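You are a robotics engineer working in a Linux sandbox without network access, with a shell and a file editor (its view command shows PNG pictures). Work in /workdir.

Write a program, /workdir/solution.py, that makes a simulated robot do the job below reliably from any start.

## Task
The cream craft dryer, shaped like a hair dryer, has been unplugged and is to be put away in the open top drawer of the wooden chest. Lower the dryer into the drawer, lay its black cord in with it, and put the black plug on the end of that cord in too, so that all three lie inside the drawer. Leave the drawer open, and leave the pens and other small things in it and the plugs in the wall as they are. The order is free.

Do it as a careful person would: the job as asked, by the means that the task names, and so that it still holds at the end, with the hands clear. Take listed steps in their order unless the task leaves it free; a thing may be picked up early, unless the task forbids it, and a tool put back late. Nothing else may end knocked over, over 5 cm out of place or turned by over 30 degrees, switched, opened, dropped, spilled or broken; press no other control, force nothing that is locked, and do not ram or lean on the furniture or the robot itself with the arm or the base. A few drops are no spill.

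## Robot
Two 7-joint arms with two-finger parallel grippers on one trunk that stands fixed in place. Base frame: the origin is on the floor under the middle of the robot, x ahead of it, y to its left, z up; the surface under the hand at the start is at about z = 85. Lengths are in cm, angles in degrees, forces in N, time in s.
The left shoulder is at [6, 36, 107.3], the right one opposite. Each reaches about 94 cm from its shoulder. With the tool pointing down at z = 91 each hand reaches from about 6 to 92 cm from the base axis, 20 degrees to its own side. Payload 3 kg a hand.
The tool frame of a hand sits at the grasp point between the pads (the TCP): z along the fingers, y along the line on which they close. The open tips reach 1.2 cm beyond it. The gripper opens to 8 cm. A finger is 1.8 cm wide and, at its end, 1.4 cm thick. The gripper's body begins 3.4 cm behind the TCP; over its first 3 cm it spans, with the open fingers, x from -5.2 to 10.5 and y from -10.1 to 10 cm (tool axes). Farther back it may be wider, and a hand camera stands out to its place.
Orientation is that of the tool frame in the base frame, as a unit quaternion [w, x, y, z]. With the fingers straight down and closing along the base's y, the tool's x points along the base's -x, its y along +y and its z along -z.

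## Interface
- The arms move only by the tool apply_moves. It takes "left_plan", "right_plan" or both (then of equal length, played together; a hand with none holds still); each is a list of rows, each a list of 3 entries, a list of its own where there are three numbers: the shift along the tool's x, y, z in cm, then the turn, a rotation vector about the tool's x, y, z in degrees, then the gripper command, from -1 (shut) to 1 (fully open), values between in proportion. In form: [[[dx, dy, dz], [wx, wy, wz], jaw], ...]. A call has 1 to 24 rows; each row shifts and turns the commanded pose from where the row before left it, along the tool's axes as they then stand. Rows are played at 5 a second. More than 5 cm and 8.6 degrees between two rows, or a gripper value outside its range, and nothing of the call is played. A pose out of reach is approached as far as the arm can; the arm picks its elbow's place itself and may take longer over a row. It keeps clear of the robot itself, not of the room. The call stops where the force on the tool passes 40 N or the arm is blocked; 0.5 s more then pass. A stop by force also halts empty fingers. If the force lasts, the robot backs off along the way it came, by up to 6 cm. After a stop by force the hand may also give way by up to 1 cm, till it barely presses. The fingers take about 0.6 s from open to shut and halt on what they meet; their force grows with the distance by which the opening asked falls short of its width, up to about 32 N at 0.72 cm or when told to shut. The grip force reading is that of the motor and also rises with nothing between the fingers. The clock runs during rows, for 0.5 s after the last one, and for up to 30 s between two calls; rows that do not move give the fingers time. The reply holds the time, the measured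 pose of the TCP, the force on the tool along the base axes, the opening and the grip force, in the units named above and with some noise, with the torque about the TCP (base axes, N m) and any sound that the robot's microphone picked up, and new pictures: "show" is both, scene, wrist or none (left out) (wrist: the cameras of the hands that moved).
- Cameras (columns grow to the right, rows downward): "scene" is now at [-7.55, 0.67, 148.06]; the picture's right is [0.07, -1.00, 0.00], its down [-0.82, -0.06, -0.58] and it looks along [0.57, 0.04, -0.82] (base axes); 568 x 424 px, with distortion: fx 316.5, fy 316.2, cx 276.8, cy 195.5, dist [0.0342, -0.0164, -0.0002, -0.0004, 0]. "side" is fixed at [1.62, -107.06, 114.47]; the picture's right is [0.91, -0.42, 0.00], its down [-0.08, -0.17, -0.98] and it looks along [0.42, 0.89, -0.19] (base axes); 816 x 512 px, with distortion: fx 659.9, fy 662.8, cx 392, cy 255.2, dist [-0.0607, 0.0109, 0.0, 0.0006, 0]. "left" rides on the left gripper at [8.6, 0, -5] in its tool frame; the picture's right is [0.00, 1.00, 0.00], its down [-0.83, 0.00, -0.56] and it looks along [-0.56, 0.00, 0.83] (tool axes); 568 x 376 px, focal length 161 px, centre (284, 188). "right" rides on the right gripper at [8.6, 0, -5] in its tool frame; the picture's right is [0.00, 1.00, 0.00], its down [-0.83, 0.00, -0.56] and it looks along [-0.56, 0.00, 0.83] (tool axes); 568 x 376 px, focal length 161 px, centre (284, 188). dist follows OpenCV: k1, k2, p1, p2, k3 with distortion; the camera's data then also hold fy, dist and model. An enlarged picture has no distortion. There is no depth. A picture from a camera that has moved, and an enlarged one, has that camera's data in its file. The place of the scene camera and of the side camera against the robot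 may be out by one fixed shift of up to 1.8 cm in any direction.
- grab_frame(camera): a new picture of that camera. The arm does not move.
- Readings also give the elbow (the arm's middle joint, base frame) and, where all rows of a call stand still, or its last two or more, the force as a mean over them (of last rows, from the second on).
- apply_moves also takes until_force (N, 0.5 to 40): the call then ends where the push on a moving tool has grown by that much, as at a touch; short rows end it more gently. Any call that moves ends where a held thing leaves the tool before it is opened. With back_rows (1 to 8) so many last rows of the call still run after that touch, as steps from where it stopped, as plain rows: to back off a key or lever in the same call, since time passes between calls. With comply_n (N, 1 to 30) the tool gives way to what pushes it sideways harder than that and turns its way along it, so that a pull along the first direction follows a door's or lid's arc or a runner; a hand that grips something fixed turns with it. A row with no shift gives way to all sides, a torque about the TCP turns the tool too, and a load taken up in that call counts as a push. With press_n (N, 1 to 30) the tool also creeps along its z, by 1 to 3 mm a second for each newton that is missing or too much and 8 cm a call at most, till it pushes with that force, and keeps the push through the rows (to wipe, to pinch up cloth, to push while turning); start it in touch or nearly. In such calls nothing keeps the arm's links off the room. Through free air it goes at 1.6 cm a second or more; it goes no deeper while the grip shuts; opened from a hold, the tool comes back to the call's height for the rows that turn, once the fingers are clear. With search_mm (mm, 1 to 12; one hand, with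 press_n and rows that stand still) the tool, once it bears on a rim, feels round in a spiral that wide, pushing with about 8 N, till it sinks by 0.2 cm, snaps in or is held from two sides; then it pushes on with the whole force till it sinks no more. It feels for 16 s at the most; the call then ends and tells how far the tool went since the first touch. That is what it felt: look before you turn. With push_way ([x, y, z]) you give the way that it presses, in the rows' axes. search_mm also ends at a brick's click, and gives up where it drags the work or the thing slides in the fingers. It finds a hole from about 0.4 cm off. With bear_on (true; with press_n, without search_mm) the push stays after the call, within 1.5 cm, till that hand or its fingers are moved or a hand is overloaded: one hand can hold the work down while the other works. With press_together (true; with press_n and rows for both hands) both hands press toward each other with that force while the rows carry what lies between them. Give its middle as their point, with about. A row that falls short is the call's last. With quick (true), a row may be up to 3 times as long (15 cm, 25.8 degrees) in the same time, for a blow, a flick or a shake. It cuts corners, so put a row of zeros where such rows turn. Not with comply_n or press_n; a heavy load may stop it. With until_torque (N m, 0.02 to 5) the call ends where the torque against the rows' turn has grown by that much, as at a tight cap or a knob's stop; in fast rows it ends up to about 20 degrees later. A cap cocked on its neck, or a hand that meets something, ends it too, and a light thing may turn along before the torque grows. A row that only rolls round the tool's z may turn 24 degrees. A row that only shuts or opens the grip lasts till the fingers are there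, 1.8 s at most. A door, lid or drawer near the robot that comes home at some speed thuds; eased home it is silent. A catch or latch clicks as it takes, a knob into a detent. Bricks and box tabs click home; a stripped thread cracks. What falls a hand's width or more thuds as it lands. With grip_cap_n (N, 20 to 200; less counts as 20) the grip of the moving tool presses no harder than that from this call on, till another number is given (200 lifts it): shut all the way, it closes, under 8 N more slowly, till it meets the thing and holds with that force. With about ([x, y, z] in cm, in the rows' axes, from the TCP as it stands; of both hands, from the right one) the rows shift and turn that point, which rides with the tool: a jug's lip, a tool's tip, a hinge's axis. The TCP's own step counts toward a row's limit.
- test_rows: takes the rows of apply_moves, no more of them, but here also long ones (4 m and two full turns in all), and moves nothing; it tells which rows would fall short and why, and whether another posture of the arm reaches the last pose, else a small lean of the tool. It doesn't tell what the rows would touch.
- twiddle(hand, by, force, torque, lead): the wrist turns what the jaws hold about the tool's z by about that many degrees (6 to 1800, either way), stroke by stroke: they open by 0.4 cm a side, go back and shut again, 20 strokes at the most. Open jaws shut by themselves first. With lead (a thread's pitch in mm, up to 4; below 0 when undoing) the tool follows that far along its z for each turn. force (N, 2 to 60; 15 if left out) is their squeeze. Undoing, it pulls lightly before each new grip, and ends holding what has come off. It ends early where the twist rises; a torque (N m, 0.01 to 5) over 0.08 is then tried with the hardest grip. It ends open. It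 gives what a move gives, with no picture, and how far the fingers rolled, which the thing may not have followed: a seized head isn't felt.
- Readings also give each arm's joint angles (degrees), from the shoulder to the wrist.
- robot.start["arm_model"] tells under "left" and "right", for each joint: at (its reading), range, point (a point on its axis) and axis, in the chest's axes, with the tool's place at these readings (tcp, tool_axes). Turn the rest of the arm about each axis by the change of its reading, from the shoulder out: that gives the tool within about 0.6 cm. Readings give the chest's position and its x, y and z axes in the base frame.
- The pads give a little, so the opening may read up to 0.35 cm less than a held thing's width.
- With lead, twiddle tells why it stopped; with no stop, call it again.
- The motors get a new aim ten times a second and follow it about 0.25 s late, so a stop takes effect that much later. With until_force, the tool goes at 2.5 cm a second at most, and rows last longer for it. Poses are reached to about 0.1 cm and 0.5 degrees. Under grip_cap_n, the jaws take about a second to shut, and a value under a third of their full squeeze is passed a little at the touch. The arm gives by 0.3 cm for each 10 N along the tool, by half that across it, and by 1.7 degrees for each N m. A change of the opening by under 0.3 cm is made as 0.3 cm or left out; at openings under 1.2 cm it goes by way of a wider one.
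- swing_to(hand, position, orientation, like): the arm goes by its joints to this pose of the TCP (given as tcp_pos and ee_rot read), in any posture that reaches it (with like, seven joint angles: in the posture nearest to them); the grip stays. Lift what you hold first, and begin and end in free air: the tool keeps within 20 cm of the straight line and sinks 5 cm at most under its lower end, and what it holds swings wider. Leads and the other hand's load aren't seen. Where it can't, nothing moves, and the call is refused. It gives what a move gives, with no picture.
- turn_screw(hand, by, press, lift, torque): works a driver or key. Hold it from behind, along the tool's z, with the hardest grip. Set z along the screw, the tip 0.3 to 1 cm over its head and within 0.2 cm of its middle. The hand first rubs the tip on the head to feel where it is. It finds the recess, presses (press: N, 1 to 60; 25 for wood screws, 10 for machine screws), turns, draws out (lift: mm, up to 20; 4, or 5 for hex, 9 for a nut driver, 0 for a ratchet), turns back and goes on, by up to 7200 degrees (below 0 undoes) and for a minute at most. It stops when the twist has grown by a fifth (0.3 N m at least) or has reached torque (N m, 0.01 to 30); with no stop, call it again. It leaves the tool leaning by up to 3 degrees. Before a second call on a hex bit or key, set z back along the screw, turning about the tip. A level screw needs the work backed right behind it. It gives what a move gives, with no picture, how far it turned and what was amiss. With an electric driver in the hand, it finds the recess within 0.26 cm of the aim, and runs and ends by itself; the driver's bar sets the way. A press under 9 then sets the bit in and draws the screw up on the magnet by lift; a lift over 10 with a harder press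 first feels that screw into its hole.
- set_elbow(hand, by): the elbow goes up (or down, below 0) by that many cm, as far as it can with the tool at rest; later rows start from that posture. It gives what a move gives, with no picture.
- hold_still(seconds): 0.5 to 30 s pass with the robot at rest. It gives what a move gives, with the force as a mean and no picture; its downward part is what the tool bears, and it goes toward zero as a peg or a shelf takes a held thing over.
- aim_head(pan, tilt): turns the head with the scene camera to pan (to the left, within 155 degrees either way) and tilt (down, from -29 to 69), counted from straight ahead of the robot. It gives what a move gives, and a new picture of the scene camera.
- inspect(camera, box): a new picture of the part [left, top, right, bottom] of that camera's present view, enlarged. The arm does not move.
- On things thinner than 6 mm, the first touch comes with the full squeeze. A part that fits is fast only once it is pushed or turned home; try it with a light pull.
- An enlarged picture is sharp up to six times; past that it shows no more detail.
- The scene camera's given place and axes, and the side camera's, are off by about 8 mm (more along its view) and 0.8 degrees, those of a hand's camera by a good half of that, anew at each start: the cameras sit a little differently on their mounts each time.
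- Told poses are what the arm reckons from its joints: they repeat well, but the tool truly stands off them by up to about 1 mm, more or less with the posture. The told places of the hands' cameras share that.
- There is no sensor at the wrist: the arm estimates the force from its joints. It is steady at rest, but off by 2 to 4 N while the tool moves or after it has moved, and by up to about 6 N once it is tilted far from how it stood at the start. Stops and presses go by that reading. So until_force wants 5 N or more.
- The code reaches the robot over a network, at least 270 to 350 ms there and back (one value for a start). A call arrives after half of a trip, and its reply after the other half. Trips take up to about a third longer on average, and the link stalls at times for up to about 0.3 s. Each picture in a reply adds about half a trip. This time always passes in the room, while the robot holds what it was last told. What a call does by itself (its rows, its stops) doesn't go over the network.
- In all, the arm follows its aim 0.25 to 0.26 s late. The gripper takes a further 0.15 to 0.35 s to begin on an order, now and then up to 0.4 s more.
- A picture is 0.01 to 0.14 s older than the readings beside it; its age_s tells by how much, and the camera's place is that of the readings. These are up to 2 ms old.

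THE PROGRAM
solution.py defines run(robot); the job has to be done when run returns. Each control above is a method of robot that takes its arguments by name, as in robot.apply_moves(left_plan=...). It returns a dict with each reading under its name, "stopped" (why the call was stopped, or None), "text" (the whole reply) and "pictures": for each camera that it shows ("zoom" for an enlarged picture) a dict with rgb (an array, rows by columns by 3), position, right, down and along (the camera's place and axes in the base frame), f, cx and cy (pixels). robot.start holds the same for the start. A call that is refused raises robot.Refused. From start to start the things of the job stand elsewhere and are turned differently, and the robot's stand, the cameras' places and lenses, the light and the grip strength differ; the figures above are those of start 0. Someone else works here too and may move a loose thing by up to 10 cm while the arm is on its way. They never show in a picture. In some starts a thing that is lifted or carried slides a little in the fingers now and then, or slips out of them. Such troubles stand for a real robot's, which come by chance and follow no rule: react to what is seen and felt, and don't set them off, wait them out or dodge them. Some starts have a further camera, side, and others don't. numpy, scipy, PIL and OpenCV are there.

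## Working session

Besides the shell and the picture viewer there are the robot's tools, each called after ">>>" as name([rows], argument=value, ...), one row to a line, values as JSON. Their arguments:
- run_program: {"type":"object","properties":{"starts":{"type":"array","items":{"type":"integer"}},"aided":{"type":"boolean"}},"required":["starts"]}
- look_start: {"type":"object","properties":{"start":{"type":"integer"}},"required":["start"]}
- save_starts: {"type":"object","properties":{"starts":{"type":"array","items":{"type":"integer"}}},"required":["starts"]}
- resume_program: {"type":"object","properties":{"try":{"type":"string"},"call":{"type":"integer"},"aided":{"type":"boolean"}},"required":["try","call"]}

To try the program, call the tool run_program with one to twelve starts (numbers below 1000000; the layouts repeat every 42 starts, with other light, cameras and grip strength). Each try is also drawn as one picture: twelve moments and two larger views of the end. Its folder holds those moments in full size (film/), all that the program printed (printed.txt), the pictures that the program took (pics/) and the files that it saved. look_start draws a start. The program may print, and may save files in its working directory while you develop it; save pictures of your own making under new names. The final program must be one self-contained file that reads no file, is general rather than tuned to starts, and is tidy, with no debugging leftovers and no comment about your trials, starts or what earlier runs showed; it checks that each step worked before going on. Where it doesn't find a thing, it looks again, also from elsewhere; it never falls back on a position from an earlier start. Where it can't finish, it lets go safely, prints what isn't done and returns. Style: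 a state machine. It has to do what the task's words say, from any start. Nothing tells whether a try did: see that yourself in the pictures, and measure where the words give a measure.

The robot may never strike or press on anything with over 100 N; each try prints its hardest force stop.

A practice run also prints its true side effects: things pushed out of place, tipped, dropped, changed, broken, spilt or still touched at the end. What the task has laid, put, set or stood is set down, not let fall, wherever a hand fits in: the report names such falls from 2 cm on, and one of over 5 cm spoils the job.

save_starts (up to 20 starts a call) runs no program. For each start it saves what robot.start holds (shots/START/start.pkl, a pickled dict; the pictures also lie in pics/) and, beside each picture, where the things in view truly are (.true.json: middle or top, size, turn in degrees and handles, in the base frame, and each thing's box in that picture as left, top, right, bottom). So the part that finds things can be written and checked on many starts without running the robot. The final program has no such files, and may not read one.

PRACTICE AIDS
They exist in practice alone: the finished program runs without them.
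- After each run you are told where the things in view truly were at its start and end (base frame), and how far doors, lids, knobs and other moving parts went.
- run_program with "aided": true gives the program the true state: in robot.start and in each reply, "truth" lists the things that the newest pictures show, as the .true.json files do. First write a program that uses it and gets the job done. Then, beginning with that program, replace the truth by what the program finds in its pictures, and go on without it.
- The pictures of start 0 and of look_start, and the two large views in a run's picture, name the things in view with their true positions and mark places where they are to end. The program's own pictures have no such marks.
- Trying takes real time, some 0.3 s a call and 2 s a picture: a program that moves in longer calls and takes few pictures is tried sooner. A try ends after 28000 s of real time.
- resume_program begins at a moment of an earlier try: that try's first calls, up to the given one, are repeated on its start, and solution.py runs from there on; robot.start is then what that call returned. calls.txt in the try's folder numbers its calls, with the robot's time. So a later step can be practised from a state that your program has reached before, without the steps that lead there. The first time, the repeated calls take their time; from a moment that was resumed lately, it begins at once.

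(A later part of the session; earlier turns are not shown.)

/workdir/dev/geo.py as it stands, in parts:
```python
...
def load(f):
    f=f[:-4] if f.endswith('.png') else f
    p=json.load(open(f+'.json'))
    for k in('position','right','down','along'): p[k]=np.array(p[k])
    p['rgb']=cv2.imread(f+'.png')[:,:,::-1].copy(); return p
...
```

```bash
cd /workdir; ls; ls dev; cat dev/base.py; cat dev/head.py
```

```text
dev
pics
runs
shots
solution.py
start0
A.png
B.png
C.png
base.py
calib.py
geo.py
head.py
m0.png
m1.png
m2.png
mont.py
proto.py
proto2.py
sum.sh
t.png
tab.py
tile.py
u.png
import numpy as np, cv2, pickle, os, time
from scipy.spatial.transform import Rotation as Rot
def quat2R(q): return Rot.from_quat([q[1],q[2],q[3],q[0]]).as_matrix()
def down(yaw=0., tilt=0.):
    return Rot.from_euler('z',yaw,degrees=True).as_matrix()@Rot.from_euler('y',tilt,degrees=True).as_matrix()@np.diag([-1.,1,-1])
class R:
    def __init__(s,robot):
        s.r=robot; s.last=robot.start; s.jaw={h:(1. if robot.start[h+'_width']>7 else -1.) for h in('left','right')}
        s.cmd={h:s.pose(h) for h in('left','right')}; s.n=0
    def pose(s,h): return np.array(s.last[h+'_tcp_pos']),quat2R(s.last[h+'_ee_rot'])
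    def go(s,left=None,right=None,step=4.,turn=8.,minrows=1,**kw):
        T={h:t for h,t in(('left',left),('right',right)) if t is not None}
        n=minrows
        for h in T: s.cmd[h]=s.pose(h)
        for h,t in T.items():
            p,Q=s.cmd[h]
            n=max(n,int(np.ceil(np.linalg.norm(np.array(t[0])-p)/step)),int(np.ceil(np.degrees(Rot.from_matrix(Q.T@t[1]).magnitude())/turn)))
        plans={}
        for h,t in T.items():
            p,Q=s.cmd[h]; d=(np.array(t[0])-p)/n; w=Rot.from_matrix(Q.T@t[1]).as_rotvec()/n
            if len(t)>2: s.jaw[h]=t[2]
            rows=[]
            for i in range(n):
                rows.append([(Q.T@d).tolist(),np.degrees(w).tolist(),s.jaw[h]]); Q=Q@Rot.from_rotvec(w).as_matrix()
            plans[h]=rows; s.cmd[h]=(np.array(t[0],float),t[1])
        for i in range(0,n,24):
            s.last=s.r.apply_moves(**{h+'_plan':r[i:i+24] for h,r in plans.items()},**kw)
            if s.last['stopped']:
                print('STOPPED',s.last['stopped'])
                for h in T: s.cmd[h]=s.pose(h)
                break
        return s.last
    def brief(s,tag=''):
        l=s.last
        print(tag,'t',l['t'],*[f"{h[0]}:{l[h+'_tcp_pos']} F{l[h+'_ft_force']} M{l[h+'_moment']} w{l[h+'_width']} g{l[h+'_finger_force']}" for h in('left','right')])
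def project(pic,P):
    d=np.asarray(P,float)-pic['position']; z=d@pic['along']
    return np.stack([pic['cx']+pic['f']*(d@pic['right'])/z,pic['cy']+pic.get('fy',pic['f'])*(d@pic['down'])/z],-1)

def zoom(robot,pic,cam,c,w):
    u,v=project(pic,c)
    H,W=pic['rgb'].shape[:2]
    return robot.inspect(camera=cam,box=[max(0,int(u-w)),max(0,int(v-w*.66)),min(W,int(u+w)),min(H,int(v+w*.66))])
def tr(o,tag=''):
    for t in o['truth']:
        if 'craft dryer' in t['name']: print('   ',tag,{k:v for k,v in t.items() if k not in('size','box')})
def unit(v): v=np.asarray(v,float); return v/np.linalg.norm(v)
def wrist(h,p,Q):
    S=np.array([6,36 if h=='left' else -36,107.3]); z=Q[:,2]; a=p-S
    for i in range(6):
        u=unit(a-(a@z)*z); W=p-20.7*z-8.8*u; d=np.linalg.norm(W-S); e=(W-S)/d
        up=unit(np.array([0,0,1.])-e[2]*e); dd=min(d,71.9); t=(32.66**2-39.28**2+dd*dd)/2/dd
        E=S+t*e+np.sqrt(max(32.66**2-t*t,0))*up; f=unit(W-E); n=unit(up-(up@f)*f); a=f*np.cos(.2116)-n*np.sin(.2116)
    return W,E,d
def leaned(yaw,fx=0,fy=0):
    """fingers point forward by fx, to the left by fy degrees"""
    return Rot.from_rotvec(np.radians([fy,-fx,0])).as_matrix()@down(yaw)
def truth(robot,T):
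    o=robot.grab_frame(camera='scene')
    for t in o['truth']: T[t['name']]=t
    return o
rz=lambda a: Rot.from_euler('z',a,degrees=True).as_matrix()
def run(robot):
    r=R(robot); side=robot.start['pictures']['side']; log=open('log.txt','w')
    T={t['name']:t for t in robot.start['truth']}
    O=np.array(T['top craft chest drawer inside']['top'])-[49.2,10,63.6]
    def snap(): zoom(robot,side,'side',O+[45,10,80],220)
    def held(h,w): return r.last[h+'_width']>w and r.last[h+'_finger_force']>10
    def grab_plug():
        for k in range(5):
            t=T['craft dryer plug']; p=np.array(t['centre'])+[0,0,.4]
            rel=t['yaw']-90   # direction of the strain relief
            yaw=(t['yaw']+90+100)%180-100
            for fx in range(0,50,3):
                Q=leaned(yaw,fx,10)
                if wrist('left',p+[0,0,3],Q)[2]<70.5: break
            if k==0: r.go(left=([min(p[0]-8,50),p[1]-3,97],Q,1))
            r.go(left=(p-Q[:,2]*6,Q,1)); truth(robot,T)
            if np.linalg.norm(np.array(T['craft dryer plug']['centre'])+[0,0,.4]-p)>1: print('PLUG MOVED',p,T['craft dryer plug'],file=log); continue
            r.go(left=(p,Q),step=1,until_force=8); r.go(left=(r.pose('left')[0],Q,-1))
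            r.go(left=(p+[-2,-1,5],Q),step=1.5); r.go(left=(p+[-4,-2,5],Q),step=1.5)
            if held('left',2): return yaw,abs((rel-yaw-180+180)%360-180)<90,Rot.from_matrix(down(yaw).T@Q)
            print('PLUG LOST',r.last['t'],file=log); r.go(left=(p+[-2,-1,7],Q,1)); truth(robot,T)
    def grab_dryer():
        for k in range(5):
            t=T['craft dryer']; a=t['yaw']; g=np.array(t['centre'])+rz(a)@[-0.3,5.1,0.4]
            for fx in range(0,50,2):
                Q=leaned(a,fx)
                if wrist('right',g+[0,0,2],Q)[2]<70.5: break
            r.go(right=(g-Q[:,2]*8-[2*(fx>0),0,0],Q,1)); truth(robot,T)
            if np.linalg.norm(np.array(T['craft dryer']['centre'])-t['centre'])>.5: print('DRYER MOVED',t,T['craft dryer'],file=log); continue
            r.go(right=(g-Q[:,2]*4,Q,1))
            r.go(right=(g,Q),step=1,until_force=8); r.go(right=(r.pose('right')[0],Q,-1))
            r.go(right=(g+[-1,0,4],Q),step=1.5); r.go(right=(g+[-5,0,5],Q),step=1.5)
            if held('right',6): return fx
            print('DRYER LOST',r.last['t'],file=log); r.go(right=(g+[-3,0,9],Q,1)); truth(robot,T)
    def put(h,p,Q,jaw=1):
        r.go(**{h:(p+[0,0,3],Q)},step=2); r.go(**{h:(p-[0,0,.8],Q)},step=.5,until_force=6)
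        q=r.pose(h)[0]; print('put',h,q-O,r.last[h+'_width'],file=log); r.go(**{h:(q,Q,jaw)}); r.go(**{h:(q+[0,0,30],Q)})
```

```bash
cd /workdir; cat dev/calib.py; cat dev/proto2.py; cat dev/geo.py; cat dev/sum.sh; cat dev/tile.py; ls runs
```

```text
rz=lambda a: Rot.from_euler('z',a,degrees=True).as_matrix()
def run(robot):
    r=R(robot); side=robot.start['pictures']['side']; log=open('log.txt','w')
    T={t['name']:t for t in robot.start['truth']}
    O=np.array(T['top craft chest drawer inside']['top'])-[49.2,10,63.6]
    def snap(): zoom(robot,side,'side',O+[45,10,80],220)
    def held(h,w): return r.last[h+'_width']>w and r.last[h+'_finger_force']>10
    def grab_plug():
        for k in range(5):
            t=T['craft dryer plug']; p=np.array(t['centre'])+[0,0,.4]
            rel=t['yaw']-90   # direction of the strain relief
            yaw=(t['yaw']+90+100)%180-100
            for fx in range(0,50,3):
                Q=leaned(yaw,fx,10)
                if wrist('left',p+[0,0,3],Q)[2]<70.5: break
            if k==0: r.go(left=([min(p[0]-8,50),p[1]-3,97],Q,1))
            r.go(left=(p-Q[:,2]*6,Q,1)); truth(robot,T)
            if np.linalg.norm(np.array(T['craft dryer plug']['centre'])+[0,0,.4]-p)>1: print('PLUG MOVED',p,T['craft dryer plug'],file=log); continue
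            r.go(left=(p,Q),step=1,until_force=8); r.go(left=(r.pose('left')[0],Q,-1))
            r.go(left=(p+[-2,-1,5],Q),step=1.5); r.go(left=(p+[-4,-2,5],Q),step=1.5)
            if held('left',2): return yaw,abs((rel-yaw-180+180)%360-180)<90,Rot.from_matrix(down(yaw).T@Q)
            print('PLUG LOST',r.last['t'],file=log); r.go(left=(p+[-2,-1,7],Q,1)); truth(robot,T)
    def grab_dryer():
        for k in range(5):
            t=T['craft dryer']; a=t['yaw']; g=np.array(t['centre'])+rz(a)@[-0.3,5.1,0.4]
            for fx in range(0,50,2):
                Q=leaned(a,fx)
                if wrist('right',g+[0,0,2],Q)[2]<70.5: break
            r.go(right=(g-Q[:,2]*8-[2*(fx>0),0,0],Q,1)); truth(robot,T)
            if np.linalg.norm(np.array(T['craft dryer']['centre'])-t['centre'])>.5: print('DRYER MOVED',t,T['craft dryer'],file=log); continue
            r.go(right=(g-Q[:,2]*4,Q,1))
            r.go(right=(g,Q),step=1,until_force=8); r.go(right=(r.pose('right')[0],Q,-1))
            r.go(right=(g+[-1,0,4],Q),step=1.5); r.go(right=(g+[-5,0,5],Q),step=1.5)
            if held('right',6): return fx
            print('DRYER LOST',r.last['t'],file=log); r.go(right=(g+[-3,0,9],Q,1)); truth(robot,T)
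    def put(h,p,Q,jaw=1):
        r.go(**{h:(p+[0,0,3],Q)},step=2); r.go(**{h:(p-[0,0,.8],Q)},step=.5,until_force=6)
        q=r.pose(h)[0]; print('put',h,q-O,r.last[h+'_width'],file=log); r.go(**{h:(q,Q,jaw)}); r.go(**{h:(q+[0,0,30],Q)})

    yaw,camside,rel=grab_plug(); print(yaw,camside,file=log)
    r.go(left=(O+[48,22,96],down(yaw)),step=2.5)
    grab_dryer(); robot.aim_head(pan=4,tilt=33); out=[]
    def pic(yl,yr,a,b,x=45,zl=118,zr=118):
        r.go(right=(O+[x,yr,zr],down(b)),left=(O+[x,yl,zl],down(a)),step=2.5); robot.hold_still(seconds=3)
        o=robot.grab_frame(camera='scene')
        s=robot.inspect(camera='scene',box=[110,60,450,315])['pictures']['zoom']; t=robot.grab_frame(camera='side')['pictures']['side']
        out.append(dict(L=r.pose('left'),R=r.pose('right'),scene=s,side=t,truth=o['truth'],fl=r.last['left_ft_force']))
    r.go(right=(O+[45,-15,100],down(0)),left=(O+[45,28,100],down(yaw)),step=2.5)
    pic(33,-20,-90,0); pic(25,-15,-90,0); pic(15,-15,-90,0); pic(20,-15,0,0); pic(20,-15,80,0); pic(20,-15,-30,0); pic(20,-15,-150,0); pic(20,-15,-220,0); pic(20,-15,-90,0)
    pic(22,-15,-90,-90); pic(32,-20,-90,-90)
    pickle.dump(out,open('calib.pkl','wb')); log.close()
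rz=lambda a: Rot.from_euler('z',a,degrees=True).as_matrix()
def run(robot):
    r=R(robot); side=robot.start['pictures']['side']; log=open('log.txt','w')
    T={t['name']:t for t in robot.start['truth']}
    O=np.array(T['top craft chest drawer inside']['top'])-[49.2,10,63.6]
    def snap(): zoom(robot,side,'side',O+[45,10,80],220)
    def held(h,w): return r.last[h+'_width']>w and r.last[h+'_finger_force']>10
    def grab_plug():
        for k in range(5):
            t=T['craft dryer plug']; p=np.array(t['centre'])+[0,0,.4]
            rel=t['yaw']-90   # direction of the strain relief
            yaw=(t['yaw']+90+100)%180-100
            for fx in range(0,50,3):
                Q=leaned(yaw,fx,10)
                if wrist('left',p+[0,0,3],Q)[2]<70.5: break
            if k==0: r.go(left=([min(p[0]-8,50),p[1]-3,97],Q,1))
            r.go(left=(p-Q[:,2]*6,Q,1)); truth(robot,T)
            if np.linalg.norm(np.array(T['craft dryer plug']['centre'])+[0,0,.4]-p)>1: print('PLUG MOVED',p,T['craft dryer plug'],file=log); continue
            r.go(left=(p,Q),step=1,until_force=8); r.go(left=(r.pose('left')[0],Q,-1))
            r.go(left=(p+[-2,-1,5],Q),step=1.5); r.go(left=(p+[-4,-2,5],Q),step=1.5)
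            if held('left',2): return yaw,abs((rel-yaw-180+180)%360-180)<90,Rot.from_matrix(down(yaw).T@Q)
            print('PLUG LOST',r.last['t'],file=log); r.go(left=(p+[-2,-1,7],Q,1)); truth(robot,T)
    def grab_dryer():
        for k in range(5):
            t=T['craft dryer']; a=t['yaw']; g=np.array(t['centre'])+rz(a)@[-0.3,5.1,0.4]
            for fx in range(0,50,2):
                Q=leaned(a,fx)
                if wrist('right',g+[0,0,2],Q)[2]<70.5: break
            r.go(right=(g-Q[:,2]*8-[2*(fx>0),0,0],Q,1)); truth(robot,T)
            if np.linalg.norm(np.array(T['craft dryer']['centre'])-t['centre'])>.5: print('DRYER MOVED',t,T['craft dryer'],file=log); continue
            r.go(right=(g-Q[:,2]*4,Q,1))
            r.go(right=(g,Q),step=1,until_force=8); r.go(right=(r.pose('right')[0],Q,-1))
            r.go(right=(g+[-1,0,4],Q),step=1.5); r.go(right=(g+[-5,0,5],Q),step=1.5)
            if held('right',6): return fx
            print('DRYER LOST',r.last['t'],file=log); r.go(right=(g+[-3,0,9],Q,1)); truth(robot,T)
    def put(h,p,Q,jaw=1):
        r.go(**{h:(p+[0,0,3],Q)},step=2); r.go(**{h:(p-[0,0,.8],Q)},step=.5,until_force=6)
        q=r.pose(h)[0]; print('put',h,q-O,r.last[h+'_width'],file=log); r.go(**{h:(q,Q,jaw)}); r.go(**{h:(q+[0,0,30],Q)})
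    r.go(right=([45,-35,108],down()))
    yaw,camside,_=grab_plug()
    fy=PLUGYAW if camside else PLUGYAW-180
    print('plug yaw',yaw,'->',fy,file=log)
    r.go(left=(O+[50,20,94],down(yaw)),step=2.5); r.go(left=(O+[42,25,94],down(fy)),step=2.5)
    r.go(left=(O+[*PLUG,80],down(fy)),step=2.5)
    put('left',O+[*PLUG,66.0],down(fy),.5); r.go(left=([35,45,105],down(0),1)); snap(); truth(robot,T)
    fx=grab_dryer(); rest=max(0,fx-14); print('lean',fx,file=log)
    for p,a in PATH:
        r.go(right=(O+p,leaned(a,rest)),step=2.5)
        if not held('right',6): print('LOST IN CARRY',r.last['t'],r.last['right_tcp_pos'],file=log)
    snap()
    put('right',O+[*DRYER,67.7],leaned(PATH[-1][1],rest))
    r.go(right=([35,-30,105],down(0)),left=(O+[38,10,105],down(0,34),-1)); snap()
    o=r.go(left=(O+[38,10,105],down(0,34),1),show='both')
    seen={}
    for c in ([45,-12],[45,10],[45,32],[58,5]):
        for cam in ('left','scene'):
            z=zoom(robot,o['pictures'][cam],cam,O+[*c,64],70)
            for t in z['truth']:
                if 'centre' in t and t['centre'][2]<76: seen[t['name']+str(int(t['centre'][1]-O[1]>15) if t['name'] in('pencil','eraser') else '')]=t
    robot.inspect(camera='left',box=[134,110,434,310])
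    home={'pencil0':(39.4,-7.8,-99),'pencil1':(40.5,31.2,-121),'eraser0':(51.9,-17.1,-91),'eraser1':(60.8,42,-61),'marker pen':(50.4,4.4,-88),'art brush':(61.3,18.5,-89),'highlighter':(61.1,-5.3,-95)}
    s=''
    for n,t in seen.items():
        c=np.array(t['centre'])-O
        if n in home:
            d=np.hypot(*(c[:2]-home[n][:2])); a=(t['yaw']-home[n][2]+90)%180-90
            if d>.25 or abs(a)>1: s+=f' MOVED {n} {d:.1f} {a:.0f};'
        elif 'cord' in n: s+=f" cordtop {t['top_z']};"
        elif 'craft dryer' in n: s+=f" {n[-5:]} {c.round(1)} y{t['yaw']} t{t['tilt']};"
    print(s,'unseen',[n for n in home if n not in seen],file=log); log.close()
import json, numpy as np, cv2
def load(f):
    f=f[:-4] if f.endswith('.png') else f
    p=json.load(open(f+'.json'))
    for k in('position','right','down','along'): p[k]=np.array(p[k])
    p['rgb']=cv2.imread(f+'.png')[:,:,::-1].copy(); return p
def ray(p,u,v):
    d=p['along']+p['right']*(u-p['cx'])/p['f']+p['down']*(v-p['cy'])/p.get('fy',p['f']); return d/np.linalg.norm(d)
def onz(p,u,v,z):
    d=ray(p,u,v); return (p['position']+d*(z-p['position'][2])/d[2]).round(1)
def tri(*obs):
    A=np.zeros((3,3)); b=np.zeros(3)
    for p,u,v in obs:
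        d=ray(p,u,v); M=np.eye(3)-np.outer(d,d); A+=M; b+=M@p['position']
    X=np.linalg.solve(A,b)
    return X.round(1),[round(float(np.linalg.norm(np.cross(ray(p,u,v),X-p['position']))),2) for p,u,v in obs]
#!/bin/bash
# summary of a run number
cd /workdir; for d in runs/$1_start*; do echo "== $d"; cat $d/log.txt; grep -h STOPPED $d/printed.txt | grep -v "changed by as much" | cut -c1-100; done
python3 dev/tile.py dev/t.png 4 426 $(for d in runs/$1_start*; do ls $d/pics/*zoom.png | head -3; ls $d/pics/*zoom.png | tail -1; done)
import sys, cv2, numpy as np
out=sys.argv[1]; cols=int(sys.argv[2]); W=int(sys.argv[3]); fs=sys.argv[4:]
ims=[]
for f in fs:
    im=cv2.imread(f); s=W/im.shape[1]; im=cv2.resize(im,(W,int(im.shape[0]*s)),interpolation=cv2.INTER_AREA if s<1 else cv2.INTER_CUBIC)
    p=f.split('/'); lab=(p[-3].split('_')[-1]+' ' if len(p)>2 else '')+p[-1][:-4]
    cv2.putText(im,lab,(3,14),0,0.45,(0,0,255),1); ims.append(im)
rows=[]
for i in range(0,len(ims),cols):
    r=ims[i:i+cols]; H=max(a.shape[0] for a in r)
    r=[np.vstack([a,np.zeros((H-a.shape[0],W,3),np.uint8)]) for a in r]
    while len(r)<cols: r.append(np.zeros((H,W,3),np.uint8))
    rows.append(np.hstack(r))
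cv2.imwrite(out,np.vstack(rows))
003_start0
004_start0
005_start0
006_start35
007_start0
007_start1
007_start3
008_start3
008_start8
009_start3
009_start8
010_start0
010_start1
010_start3
010_start8
011_start21
```

View /workdir/start0/pics/000_scene.png

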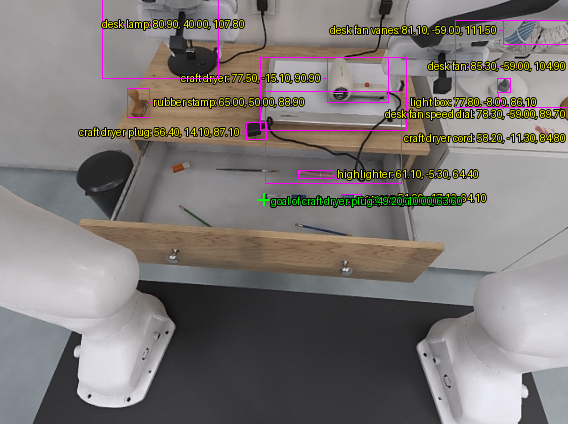

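```bash
cd /workdir; ls runs/011_start21/pics; python3 dev/tile.py dev/t.png 4 420 runs/011_start21/pics/*zoom.png; python3 - <<'E'
import pickle,numpy as np
c=pickle.load(open('runs/011_start21/calib.pkl','rb'))
for o in c:
    print(o['L'][0],o['R'][0],o['fl'])
    for t in o['truth']:
        if 'craft dryer' in t['name']: print('   ',{k:v for k,v in t.items() if k in('name','centre','size','yaw','tilt','top_z')})
print([t for t in c[0]['truth'] if 'cord' in t['name']])
E
```

```text
000_left.json
000_left.png
000_right.json
000_right.png
000_scene.json
000_scene.png
000_side.json
000_side.png
003_scene.json
003_scene.png
012_scene.json
012_scene.png
019_scene.json
019_scene.png
024_scene.json
024_scene.png
025_zoom.json
025_zoom.png
026_side.json
026_side.png
030_scene.json
030_scene.png
031_zoom.json
031_zoom.png
032_side.json
032_side.png
036_scene.json
036_scene.png
037_zoom.json
037_zoom.png
038_side.json
038_side.png
042_scene.json
042_scene.png
043_zoom.json
043_zoom.png
044_side.json
044_side.png
048_scene.json
048_scene.png
049_zoom.json
049_zoom.png
050_side.json
050_side.png
054_scene.json
054_scene.png
055_zoom.json
055_zoom.png
056_side.json
056_side.png
060_scene.json
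060_scene.png
061_zoom.json
061_zoom.png
062_side.json
062_side.png
066_scene.json
066_scene.png
067_zoom.json
067_zoom.png
068_side.json
068_side.png
072_scene.json
072_scene.png
073_zoom.json
073_zoom.png
074_side.json
074_side.png
078_scene.json
078_scene.png
079_zoom.json
079_zoom.png
080_side.json
080_side.png
084_scene.json
084_scene.png
085_zoom.json
085_zoom.png
086_side.json
086_side.png
[ 44.96  32.89 118.02] [ 44.86 -19.98 118.02] [1.7, -2.9, -1.7]
    {'name': 'craft dryer', 'centre': [45.2, -25.1, 117.6], 'size': [15.0, 17.7, 7.4], 'yaw': 0.0, 'tilt': 0}
    {'name': 'craft dryer cord', 'centre': [39.5, 1.2, 116.2], 'top_z': 120.8}
    {'name': 'craft dryer plug', 'centre': [44.9, 33.0, 117.6], 'size': [3.6, 4.0, 4.3], 'yaw': -179.0, 'tilt': 8}
[ 45.04  25.14 117.95] [ 45.04 -15.   117.86] [1.7, 2.0, -1.9]
    {'name': 'craft dryer', 'centre': [45.4, -20.2, 117.5], 'size': [15.0, 17.7, 7.4], 'yaw': 0.0, 'tilt': 0}
    {'name': 'craft dryer cord', 'centre': [36.3, 1.0, 110.7], 'top_z': 120.4}
    {'name': 'craft dryer plug', 'centre': [45.0, 25.2, 117.5], 'size': [3.6, 4.0, 4.3], 'yaw': -179.0, 'tilt': 8}
[ 44.96  14.93 118.  ] [ 45.05 -15.08 118.08] [2.4, 2.1, -0.3]
    {'name': 'craft dryer', 'centre': [45.4, -20.2, 117.7], 'size': [15.0, 17.7, 7.4], 'yaw': 0.0, 'tilt': 0}
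    {'name': 'craft dryer cord', 'centre': [35.1, -3.2, 108.6], 'top_z': 120.4}
    {'name': 'craft dryer plug', 'centre': [44.9, 15.0, 117.6], 'size': [3.6, 4.0, 4.3], 'yaw': -179.0, 'tilt': 8}
[ 45.05  20.04 117.96] [ 45.03 -15.   117.93] [2.2, -1.1, -0.8]
    {'name': 'craft dryer', 'centre': [45.3, -20.1, 117.5], 'size': [15.0, 17.7, 7.4], 'yaw': 0.0, 'tilt': 0}
    {'name': 'craft dryer cord', 'centre': [34.9, -5.4, 107.3], 'top_z': 120.4}
    {'name': 'craft dryer plug', 'centre': [45.0, 20.0, 117.6], 'size': [3.6, 4.0, 4.3], 'yaw': -90.0, 'tilt': 8}
[ 45.01  20.02 117.98] [ 45.02 -14.96 117.98] [2.1, 1.0, -1.5]
    {'name': 'craft dryer', 'centre': [45.4, -20.1, 117.6], 'size': [15.0, 17.7, 7.4], 'yaw': 0.0, 'tilt': 0}
    {'name': 'craft dryer cord', 'centre': [42.5, -6.3, 106.6], 'top_z': 120.3}
    {'name': 'craft dryer plug', 'centre': [45.0, 20.0, 117.6], 'size': [3.6, 4.0, 4.3], 'yaw': -11.0, 'tilt': 8}
[ 44.99  20.   118.04] [ 45.02 -14.98 117.98] [0.7, 0.8, -1.8]
    {'name': 'craft dryer', 'centre': [45.3, -20.1, 117.6], 'size': [15.0, 17.7, 7.4], 'yaw': 0.0, 'tilt': 0}
    {'name': 'craft dryer cord', 'centre': [34.0, -3.9, 108.1], 'top_z': 120.4}
    {'name': 'craft dryer plug', 'centre': [44.9, 20.0, 117.6], 'size': [3.6, 4.0, 4.3], 'yaw': -120.0, 'tilt': 7}
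[ 44.97  19.95 118.09] [ 45.05 -14.92 118.  ] [0.4, 0.4, -1.4]
    {'name': 'craft dryer', 'centre': [45.4, -20.1, 117.6], 'size': [15.0, 17.7, 7.4], 'yaw': 0.0, 'tilt': 1}
    {'name': 'craft dryer cord', 'centre': [39.3, -0.4, 109.1], 'top_z': 120.3}
    {'name': 'craft dryer plug', 'centre': [45.0, 20.0, 117.7], 'size': [3.6, 4.0, 4.3], 'yaw': 120.0, 'tilt': 8}
[ 45.02  20.07 117.89] [ 44.97 -15.   118.07] [1.6, 0.6, -2.1]
    {'name': 'craft dryer', 'centre': [45.2, -20.1, 117.7], 'size': [15.0, 17.7, 7.4], 'yaw': 0.0, 'tilt': 0}
    {'name': 'craft dryer cord', 'centre': [43.4, -2.9, 107.0], 'top_z': 120.1}
    {'name': 'craft dryer plug', 'centre': [45.0, 20.1, 117.5], 'size': [3.6, 4.0, 4.3], 'yaw': 51.0, 'tilt': 7}
[ 45.05  20.05 118.03] [ 44.97 -15.02 118.06] [1.8, 0.4, 0.0]
    {'name': 'craft dryer', 'centre': [45.3, -20.1, 117.7], 'size': [15.0, 17.7, 7.4], 'yaw': 0.0, 'tilt': 0}
    {'name': 'craft dryer cord', 'centre': [36.2, -1.1, 109.0], 'top_z': 120.3}
    {'name': 'craft dryer plug', 'centre': [45.0, 20.1, 117.7], 'size': [3.6, 4.0, 4.3], 'yaw': -180.0, 'tilt': 7}
[ 44.95  21.95 118.1 ] [ 44.93 -15.07 117.95] [1.9, 1.2, -1.3]
    {'name': 'craft dryer', 'centre': [39.8, -15.4, 117.6], 'size': [15.0, 17.7, 7.4], 'yaw': -90.0, 'tilt': 0}
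    {'name': 'craft dryer cord', 'centre': [34.1, 12.5, 104.7], 'top_z': 120.4}
    {'name': 'craft dryer plug', 'centre': [44.9, 22.0, 117.8], 'size': [3.6, 4.0, 4.3], 'yaw': -179.0, 'tilt': 7}
[ 44.95  32.03 117.94] [ 44.95 -19.95 118.02] [2.7, -0.5, -2.1]
    {'name': 'craft dryer', 'centre': [39.8, -20.3, 117.7], 'size': [15.0, 17.7, 7.4], 'yaw': -90.0, 'tilt': 0}
    {'name': 'craft dryer cord', 'centre': [33.8, 13.8, 107.1], 'top_z': 120.3}
    {'name': 'craft dryer plug', 'centre': [44.9, 32.1, 117.7], 'size': [3.6, 4.0, 4.3], 'yaw': -180.0, 'tilt': 7}
[{'name': 'craft dryer cord', 'centre': [39.5, 1.2, 116.2], 'corners': [[42.3, 38.0, 120.7], [40.0, -35.9, 113.8], [41.8, -36.5, 114.5], [44.0, 38.2, 119.7]], 'top_z': 120.8}]
```

View /workdir/dev/t.png

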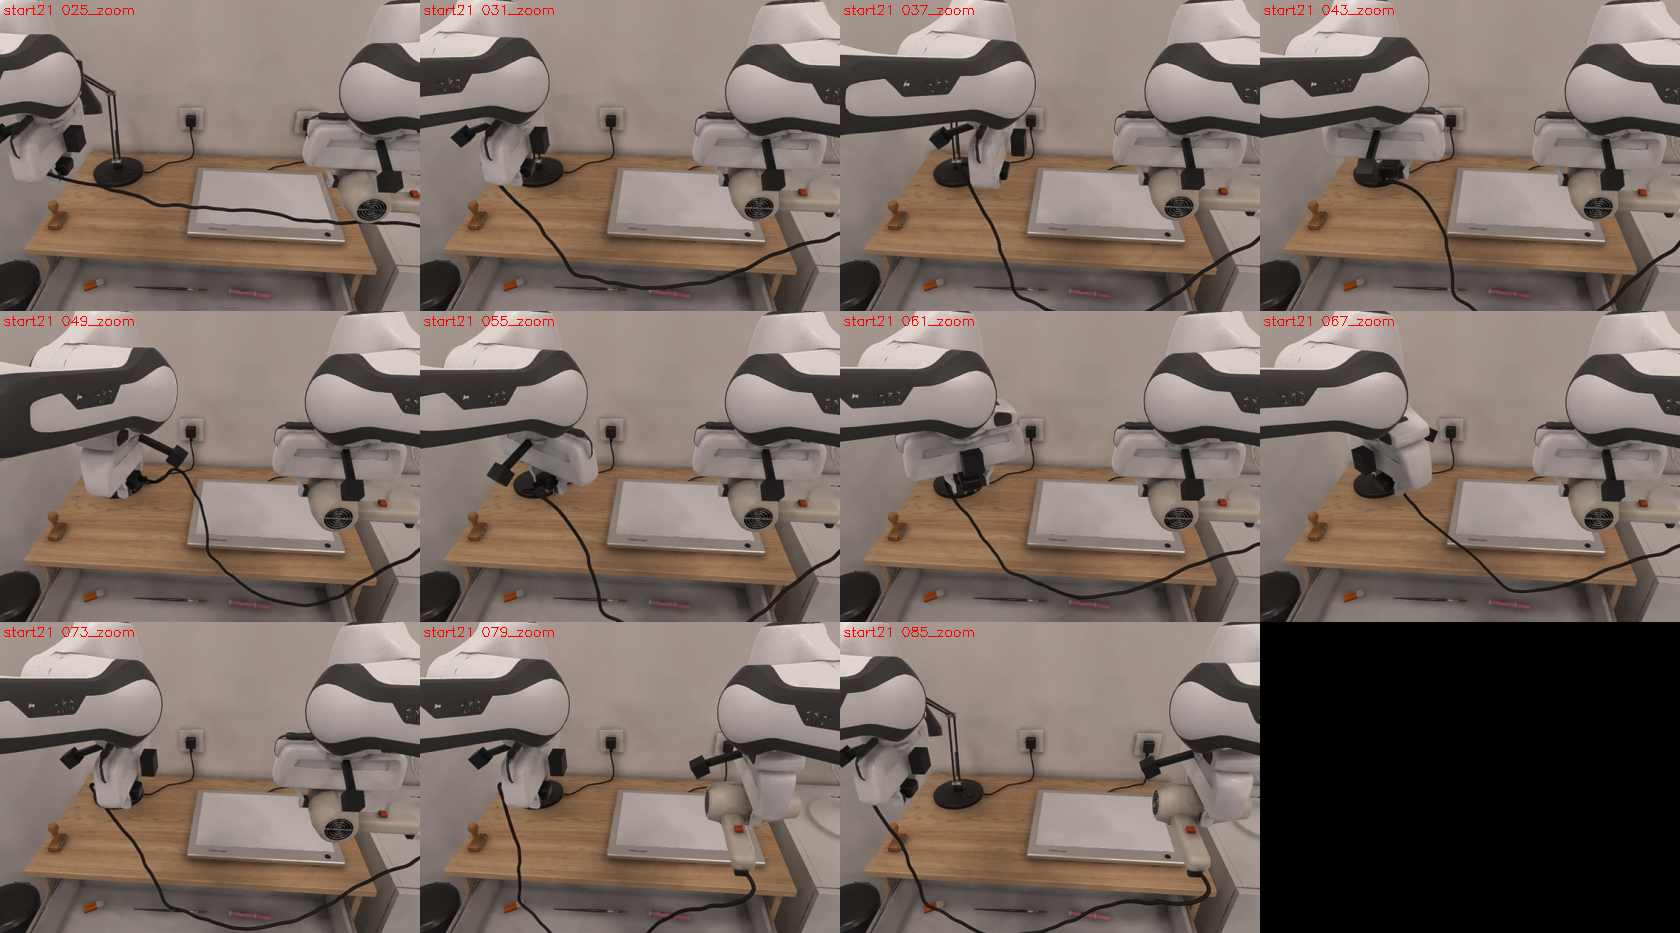

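```bash
cd /workdir; python3 dev/tile.py dev/u.png 3 560 runs/011_start21/pics/0[2-8]*side.png
```

```text
(no output)
```

View /workdir/dev/u.png

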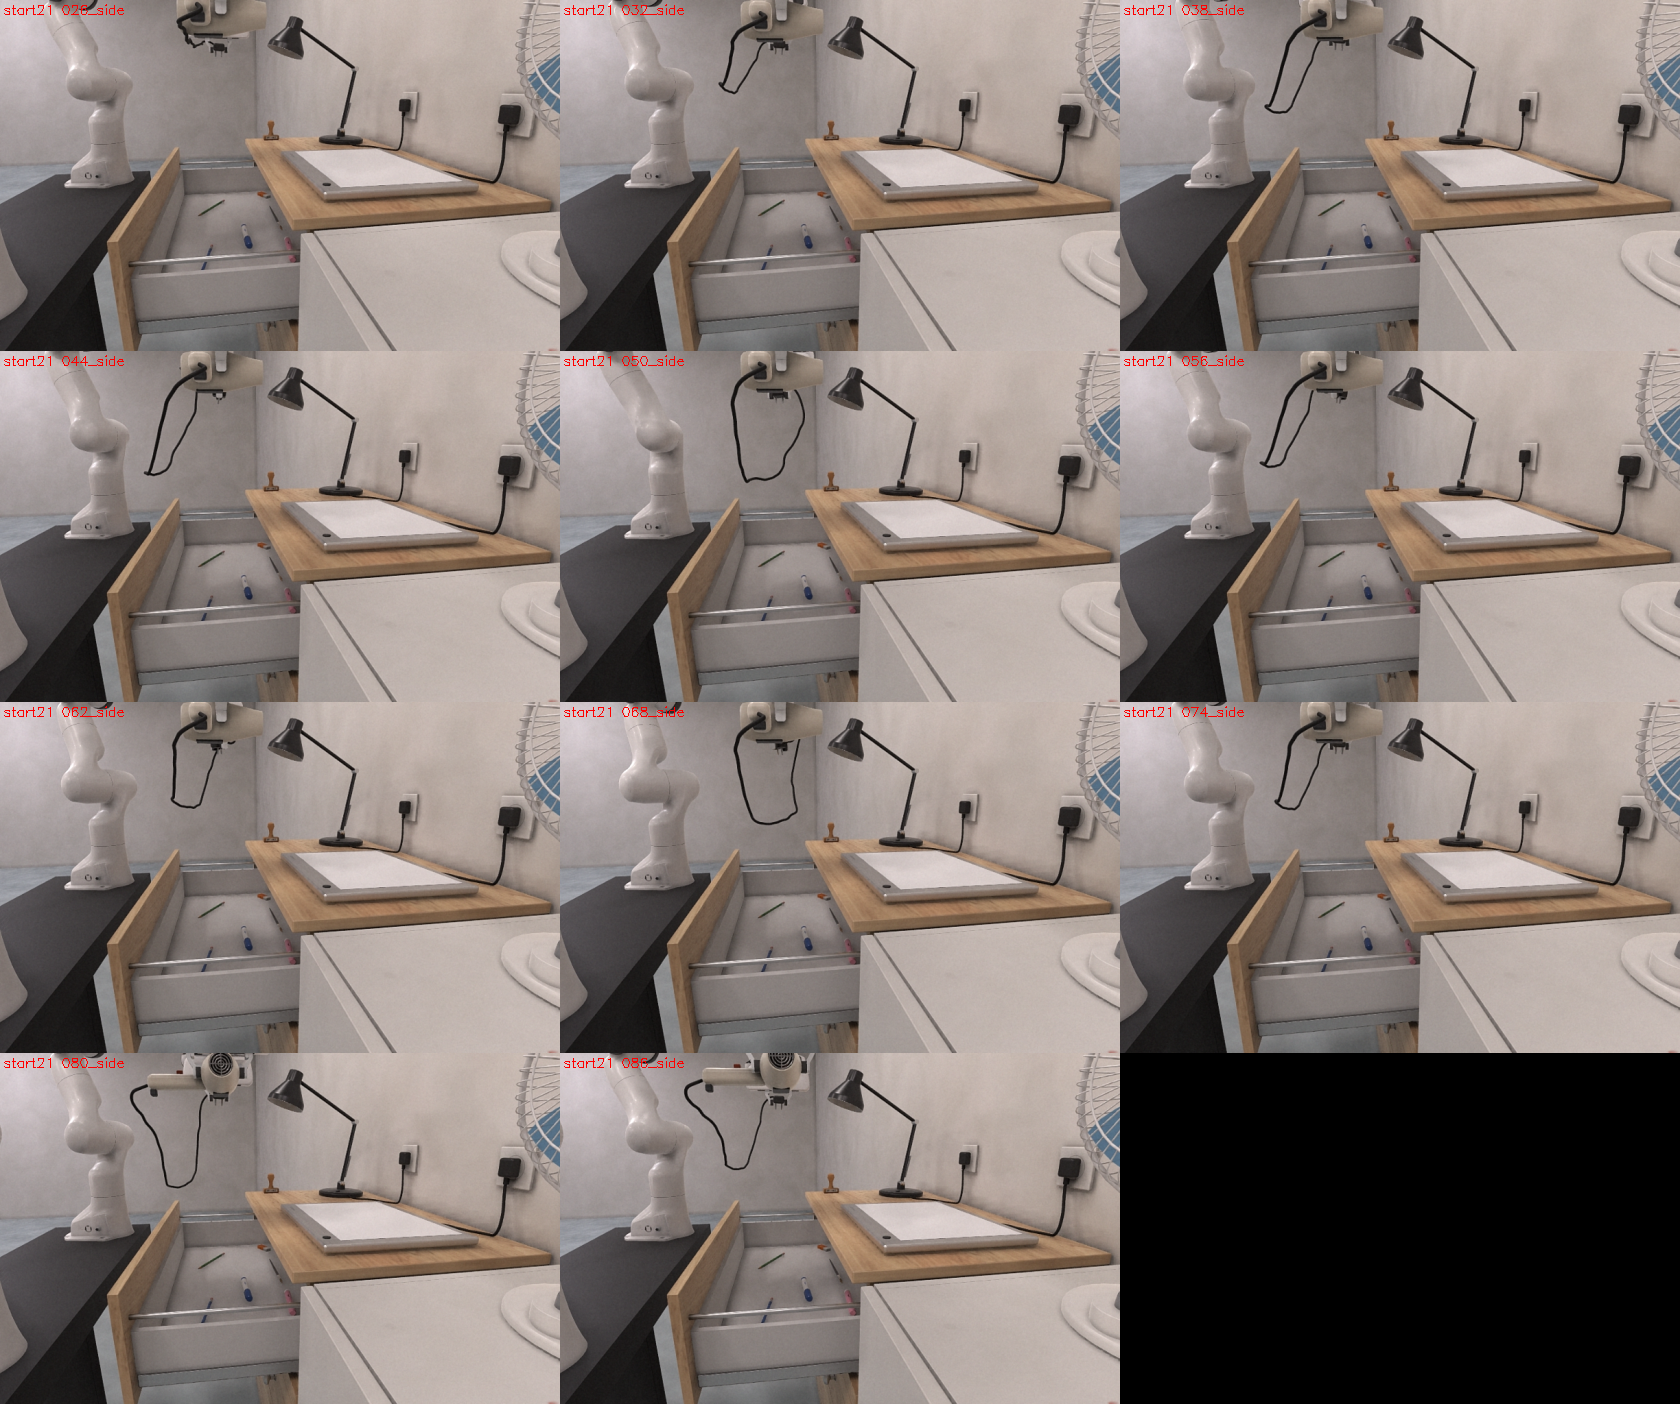

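```bash
cd /workdir; python3 - <<'E'
import json
T=json.load(open('shots/0/pics/000_scene.true.json'))
T=T if isinstance(T,list) else T.get('things',T)
for t in T:
    if 'drawer' in t['name'] or 'dryer' in t['name'] or 'chest' in t['name']: print(t)
E
cat dev/mont.py; cat dev/tab.py; cat runs/010_start0/printed.txt | tail -20; ls shots/1/pics
```

```text
{'name': 'craft dryer', 'centre': [77.5, -15.1, 90.9], 'size': [15.0, 17.7, 7.4], 'yaw': 0.0, 'tilt': 0, 'foot_top_z': [87.2, 94.6], 'box': [327, 57, 388, 102]}
{'name': 'top craft chest drawer inside', 'top': [49.2, 10.0, 63.6], 'size': [78.7, 40.4], 'yaw': -90.0}
{'name': 'craft dryer cord', 'centre': [58.2, -11.3, 84.8], 'corners': [[60.0, 10.5, 88.7], [57.3, 11.3, 88.4], [70.0, -28.0, 87.5], [74.3, -27.3, 87.7]], 'top_z': 90.1, 'box': [265, 91, 401, 183]}
{'name': 'craft dryer plug', 'centre': [56.4, 14.1, 87.1], 'size': [3.6, 4.0, 4.3], 'yaw': 18.0, 'tilt': 3, 'foot_top_z': [84.9, 89.4], 'box': [246, 122, 266, 139]}
{'name': 'dryer switch', 'centre': [73.8, -17.8, 91.5], 'handles': [[73.8, -17.8, 91.7]], 'moves': 'slides', 'axis': [0.0, 1.0, 0.0], 'now': 0.0, 'shut_open': [0.0, 1.4]}
import pickle, sys, numpy as np, cv2
cam=sys.argv[1]; starts=eval(sys.argv[2]); out=sys.argv[3]; cols=int(sys.argv[4]) if len(sys.argv)>4 else 3
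ims=[]
for s in starts:
    d=pickle.load(open(f'shots/{s}/start.pkl','rb'))
    im=d['pictures'][cam]['rgb'][:,:,::-1].copy()
    if cam=='scene': im=im[:320]
    cv2.putText(im,str(s),(5,20),0,0.7,(0,0,255),2)
    ims.append(im)
while len(ims)%cols: ims.append(ims[0]*0)
cv2.imwrite(out,np.vstack([np.hstack(ims[i:i+cols]) for i in range(0,len(ims),cols)]))
import pickle, json, glob
for s in range(40):
    d=pickle.load(open(f'shots/{s}/start.pkl','rb'))
    T={}
    for f in glob.glob(f'shots/{s}/pics/*.true.json'):
        for t in json.load(open(f))['things']: T[t['name']]=t
    g=lambda n,k: T.get(n,{}).get(k)
    print(s,'dryer',g('craft dryer','centre'),g('craft dryer','yaw'),g('craft dryer','tilt'),g('craft dryer','size'),'sw',g('dryer switch','centre'),'| plug',g('craft dryer plug','centre'),g('craft dryer plug','yaw'),g('craft dryer plug','tilt'),g('craft dryer plug','size'))
    dr=[t for n,t in T.items() if 'drawer' in n]
    print('    drawer',[(t['name'][:22],t.get('top'),t.get('size'),t.get('yaw')) for t in dr],'box',g('light box','centre'),g('light box','yaw'),'L',d['left_tcp_pos'],'R',d['right_tcp_pos'],list(d['pictures']), d['head pan, tilt'])
    print('    ',sorted(set(T)-{'craft dryer','craft dryer plug','light box','dryer switch','craft dryer cord','light box power button'}))
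STOPPED stopped in row 8 (left hand): the force on the tool changed by as much as was asked; the commanded pose now lies on the row's line, as far along as the tool got
STOPPED stopped in row 7 (right hand): the force on the tool changed by as much as was asked; the commanded pose now lies on the row's line, as far along as the tool got
000_left.json
000_left.png
000_left.true.json
000_right.json
000_right.png
000_right.true.json
000_scene.json
000_scene.png
000_scene.true.json
000_side.json
000_side.png
000_side.true.json
```

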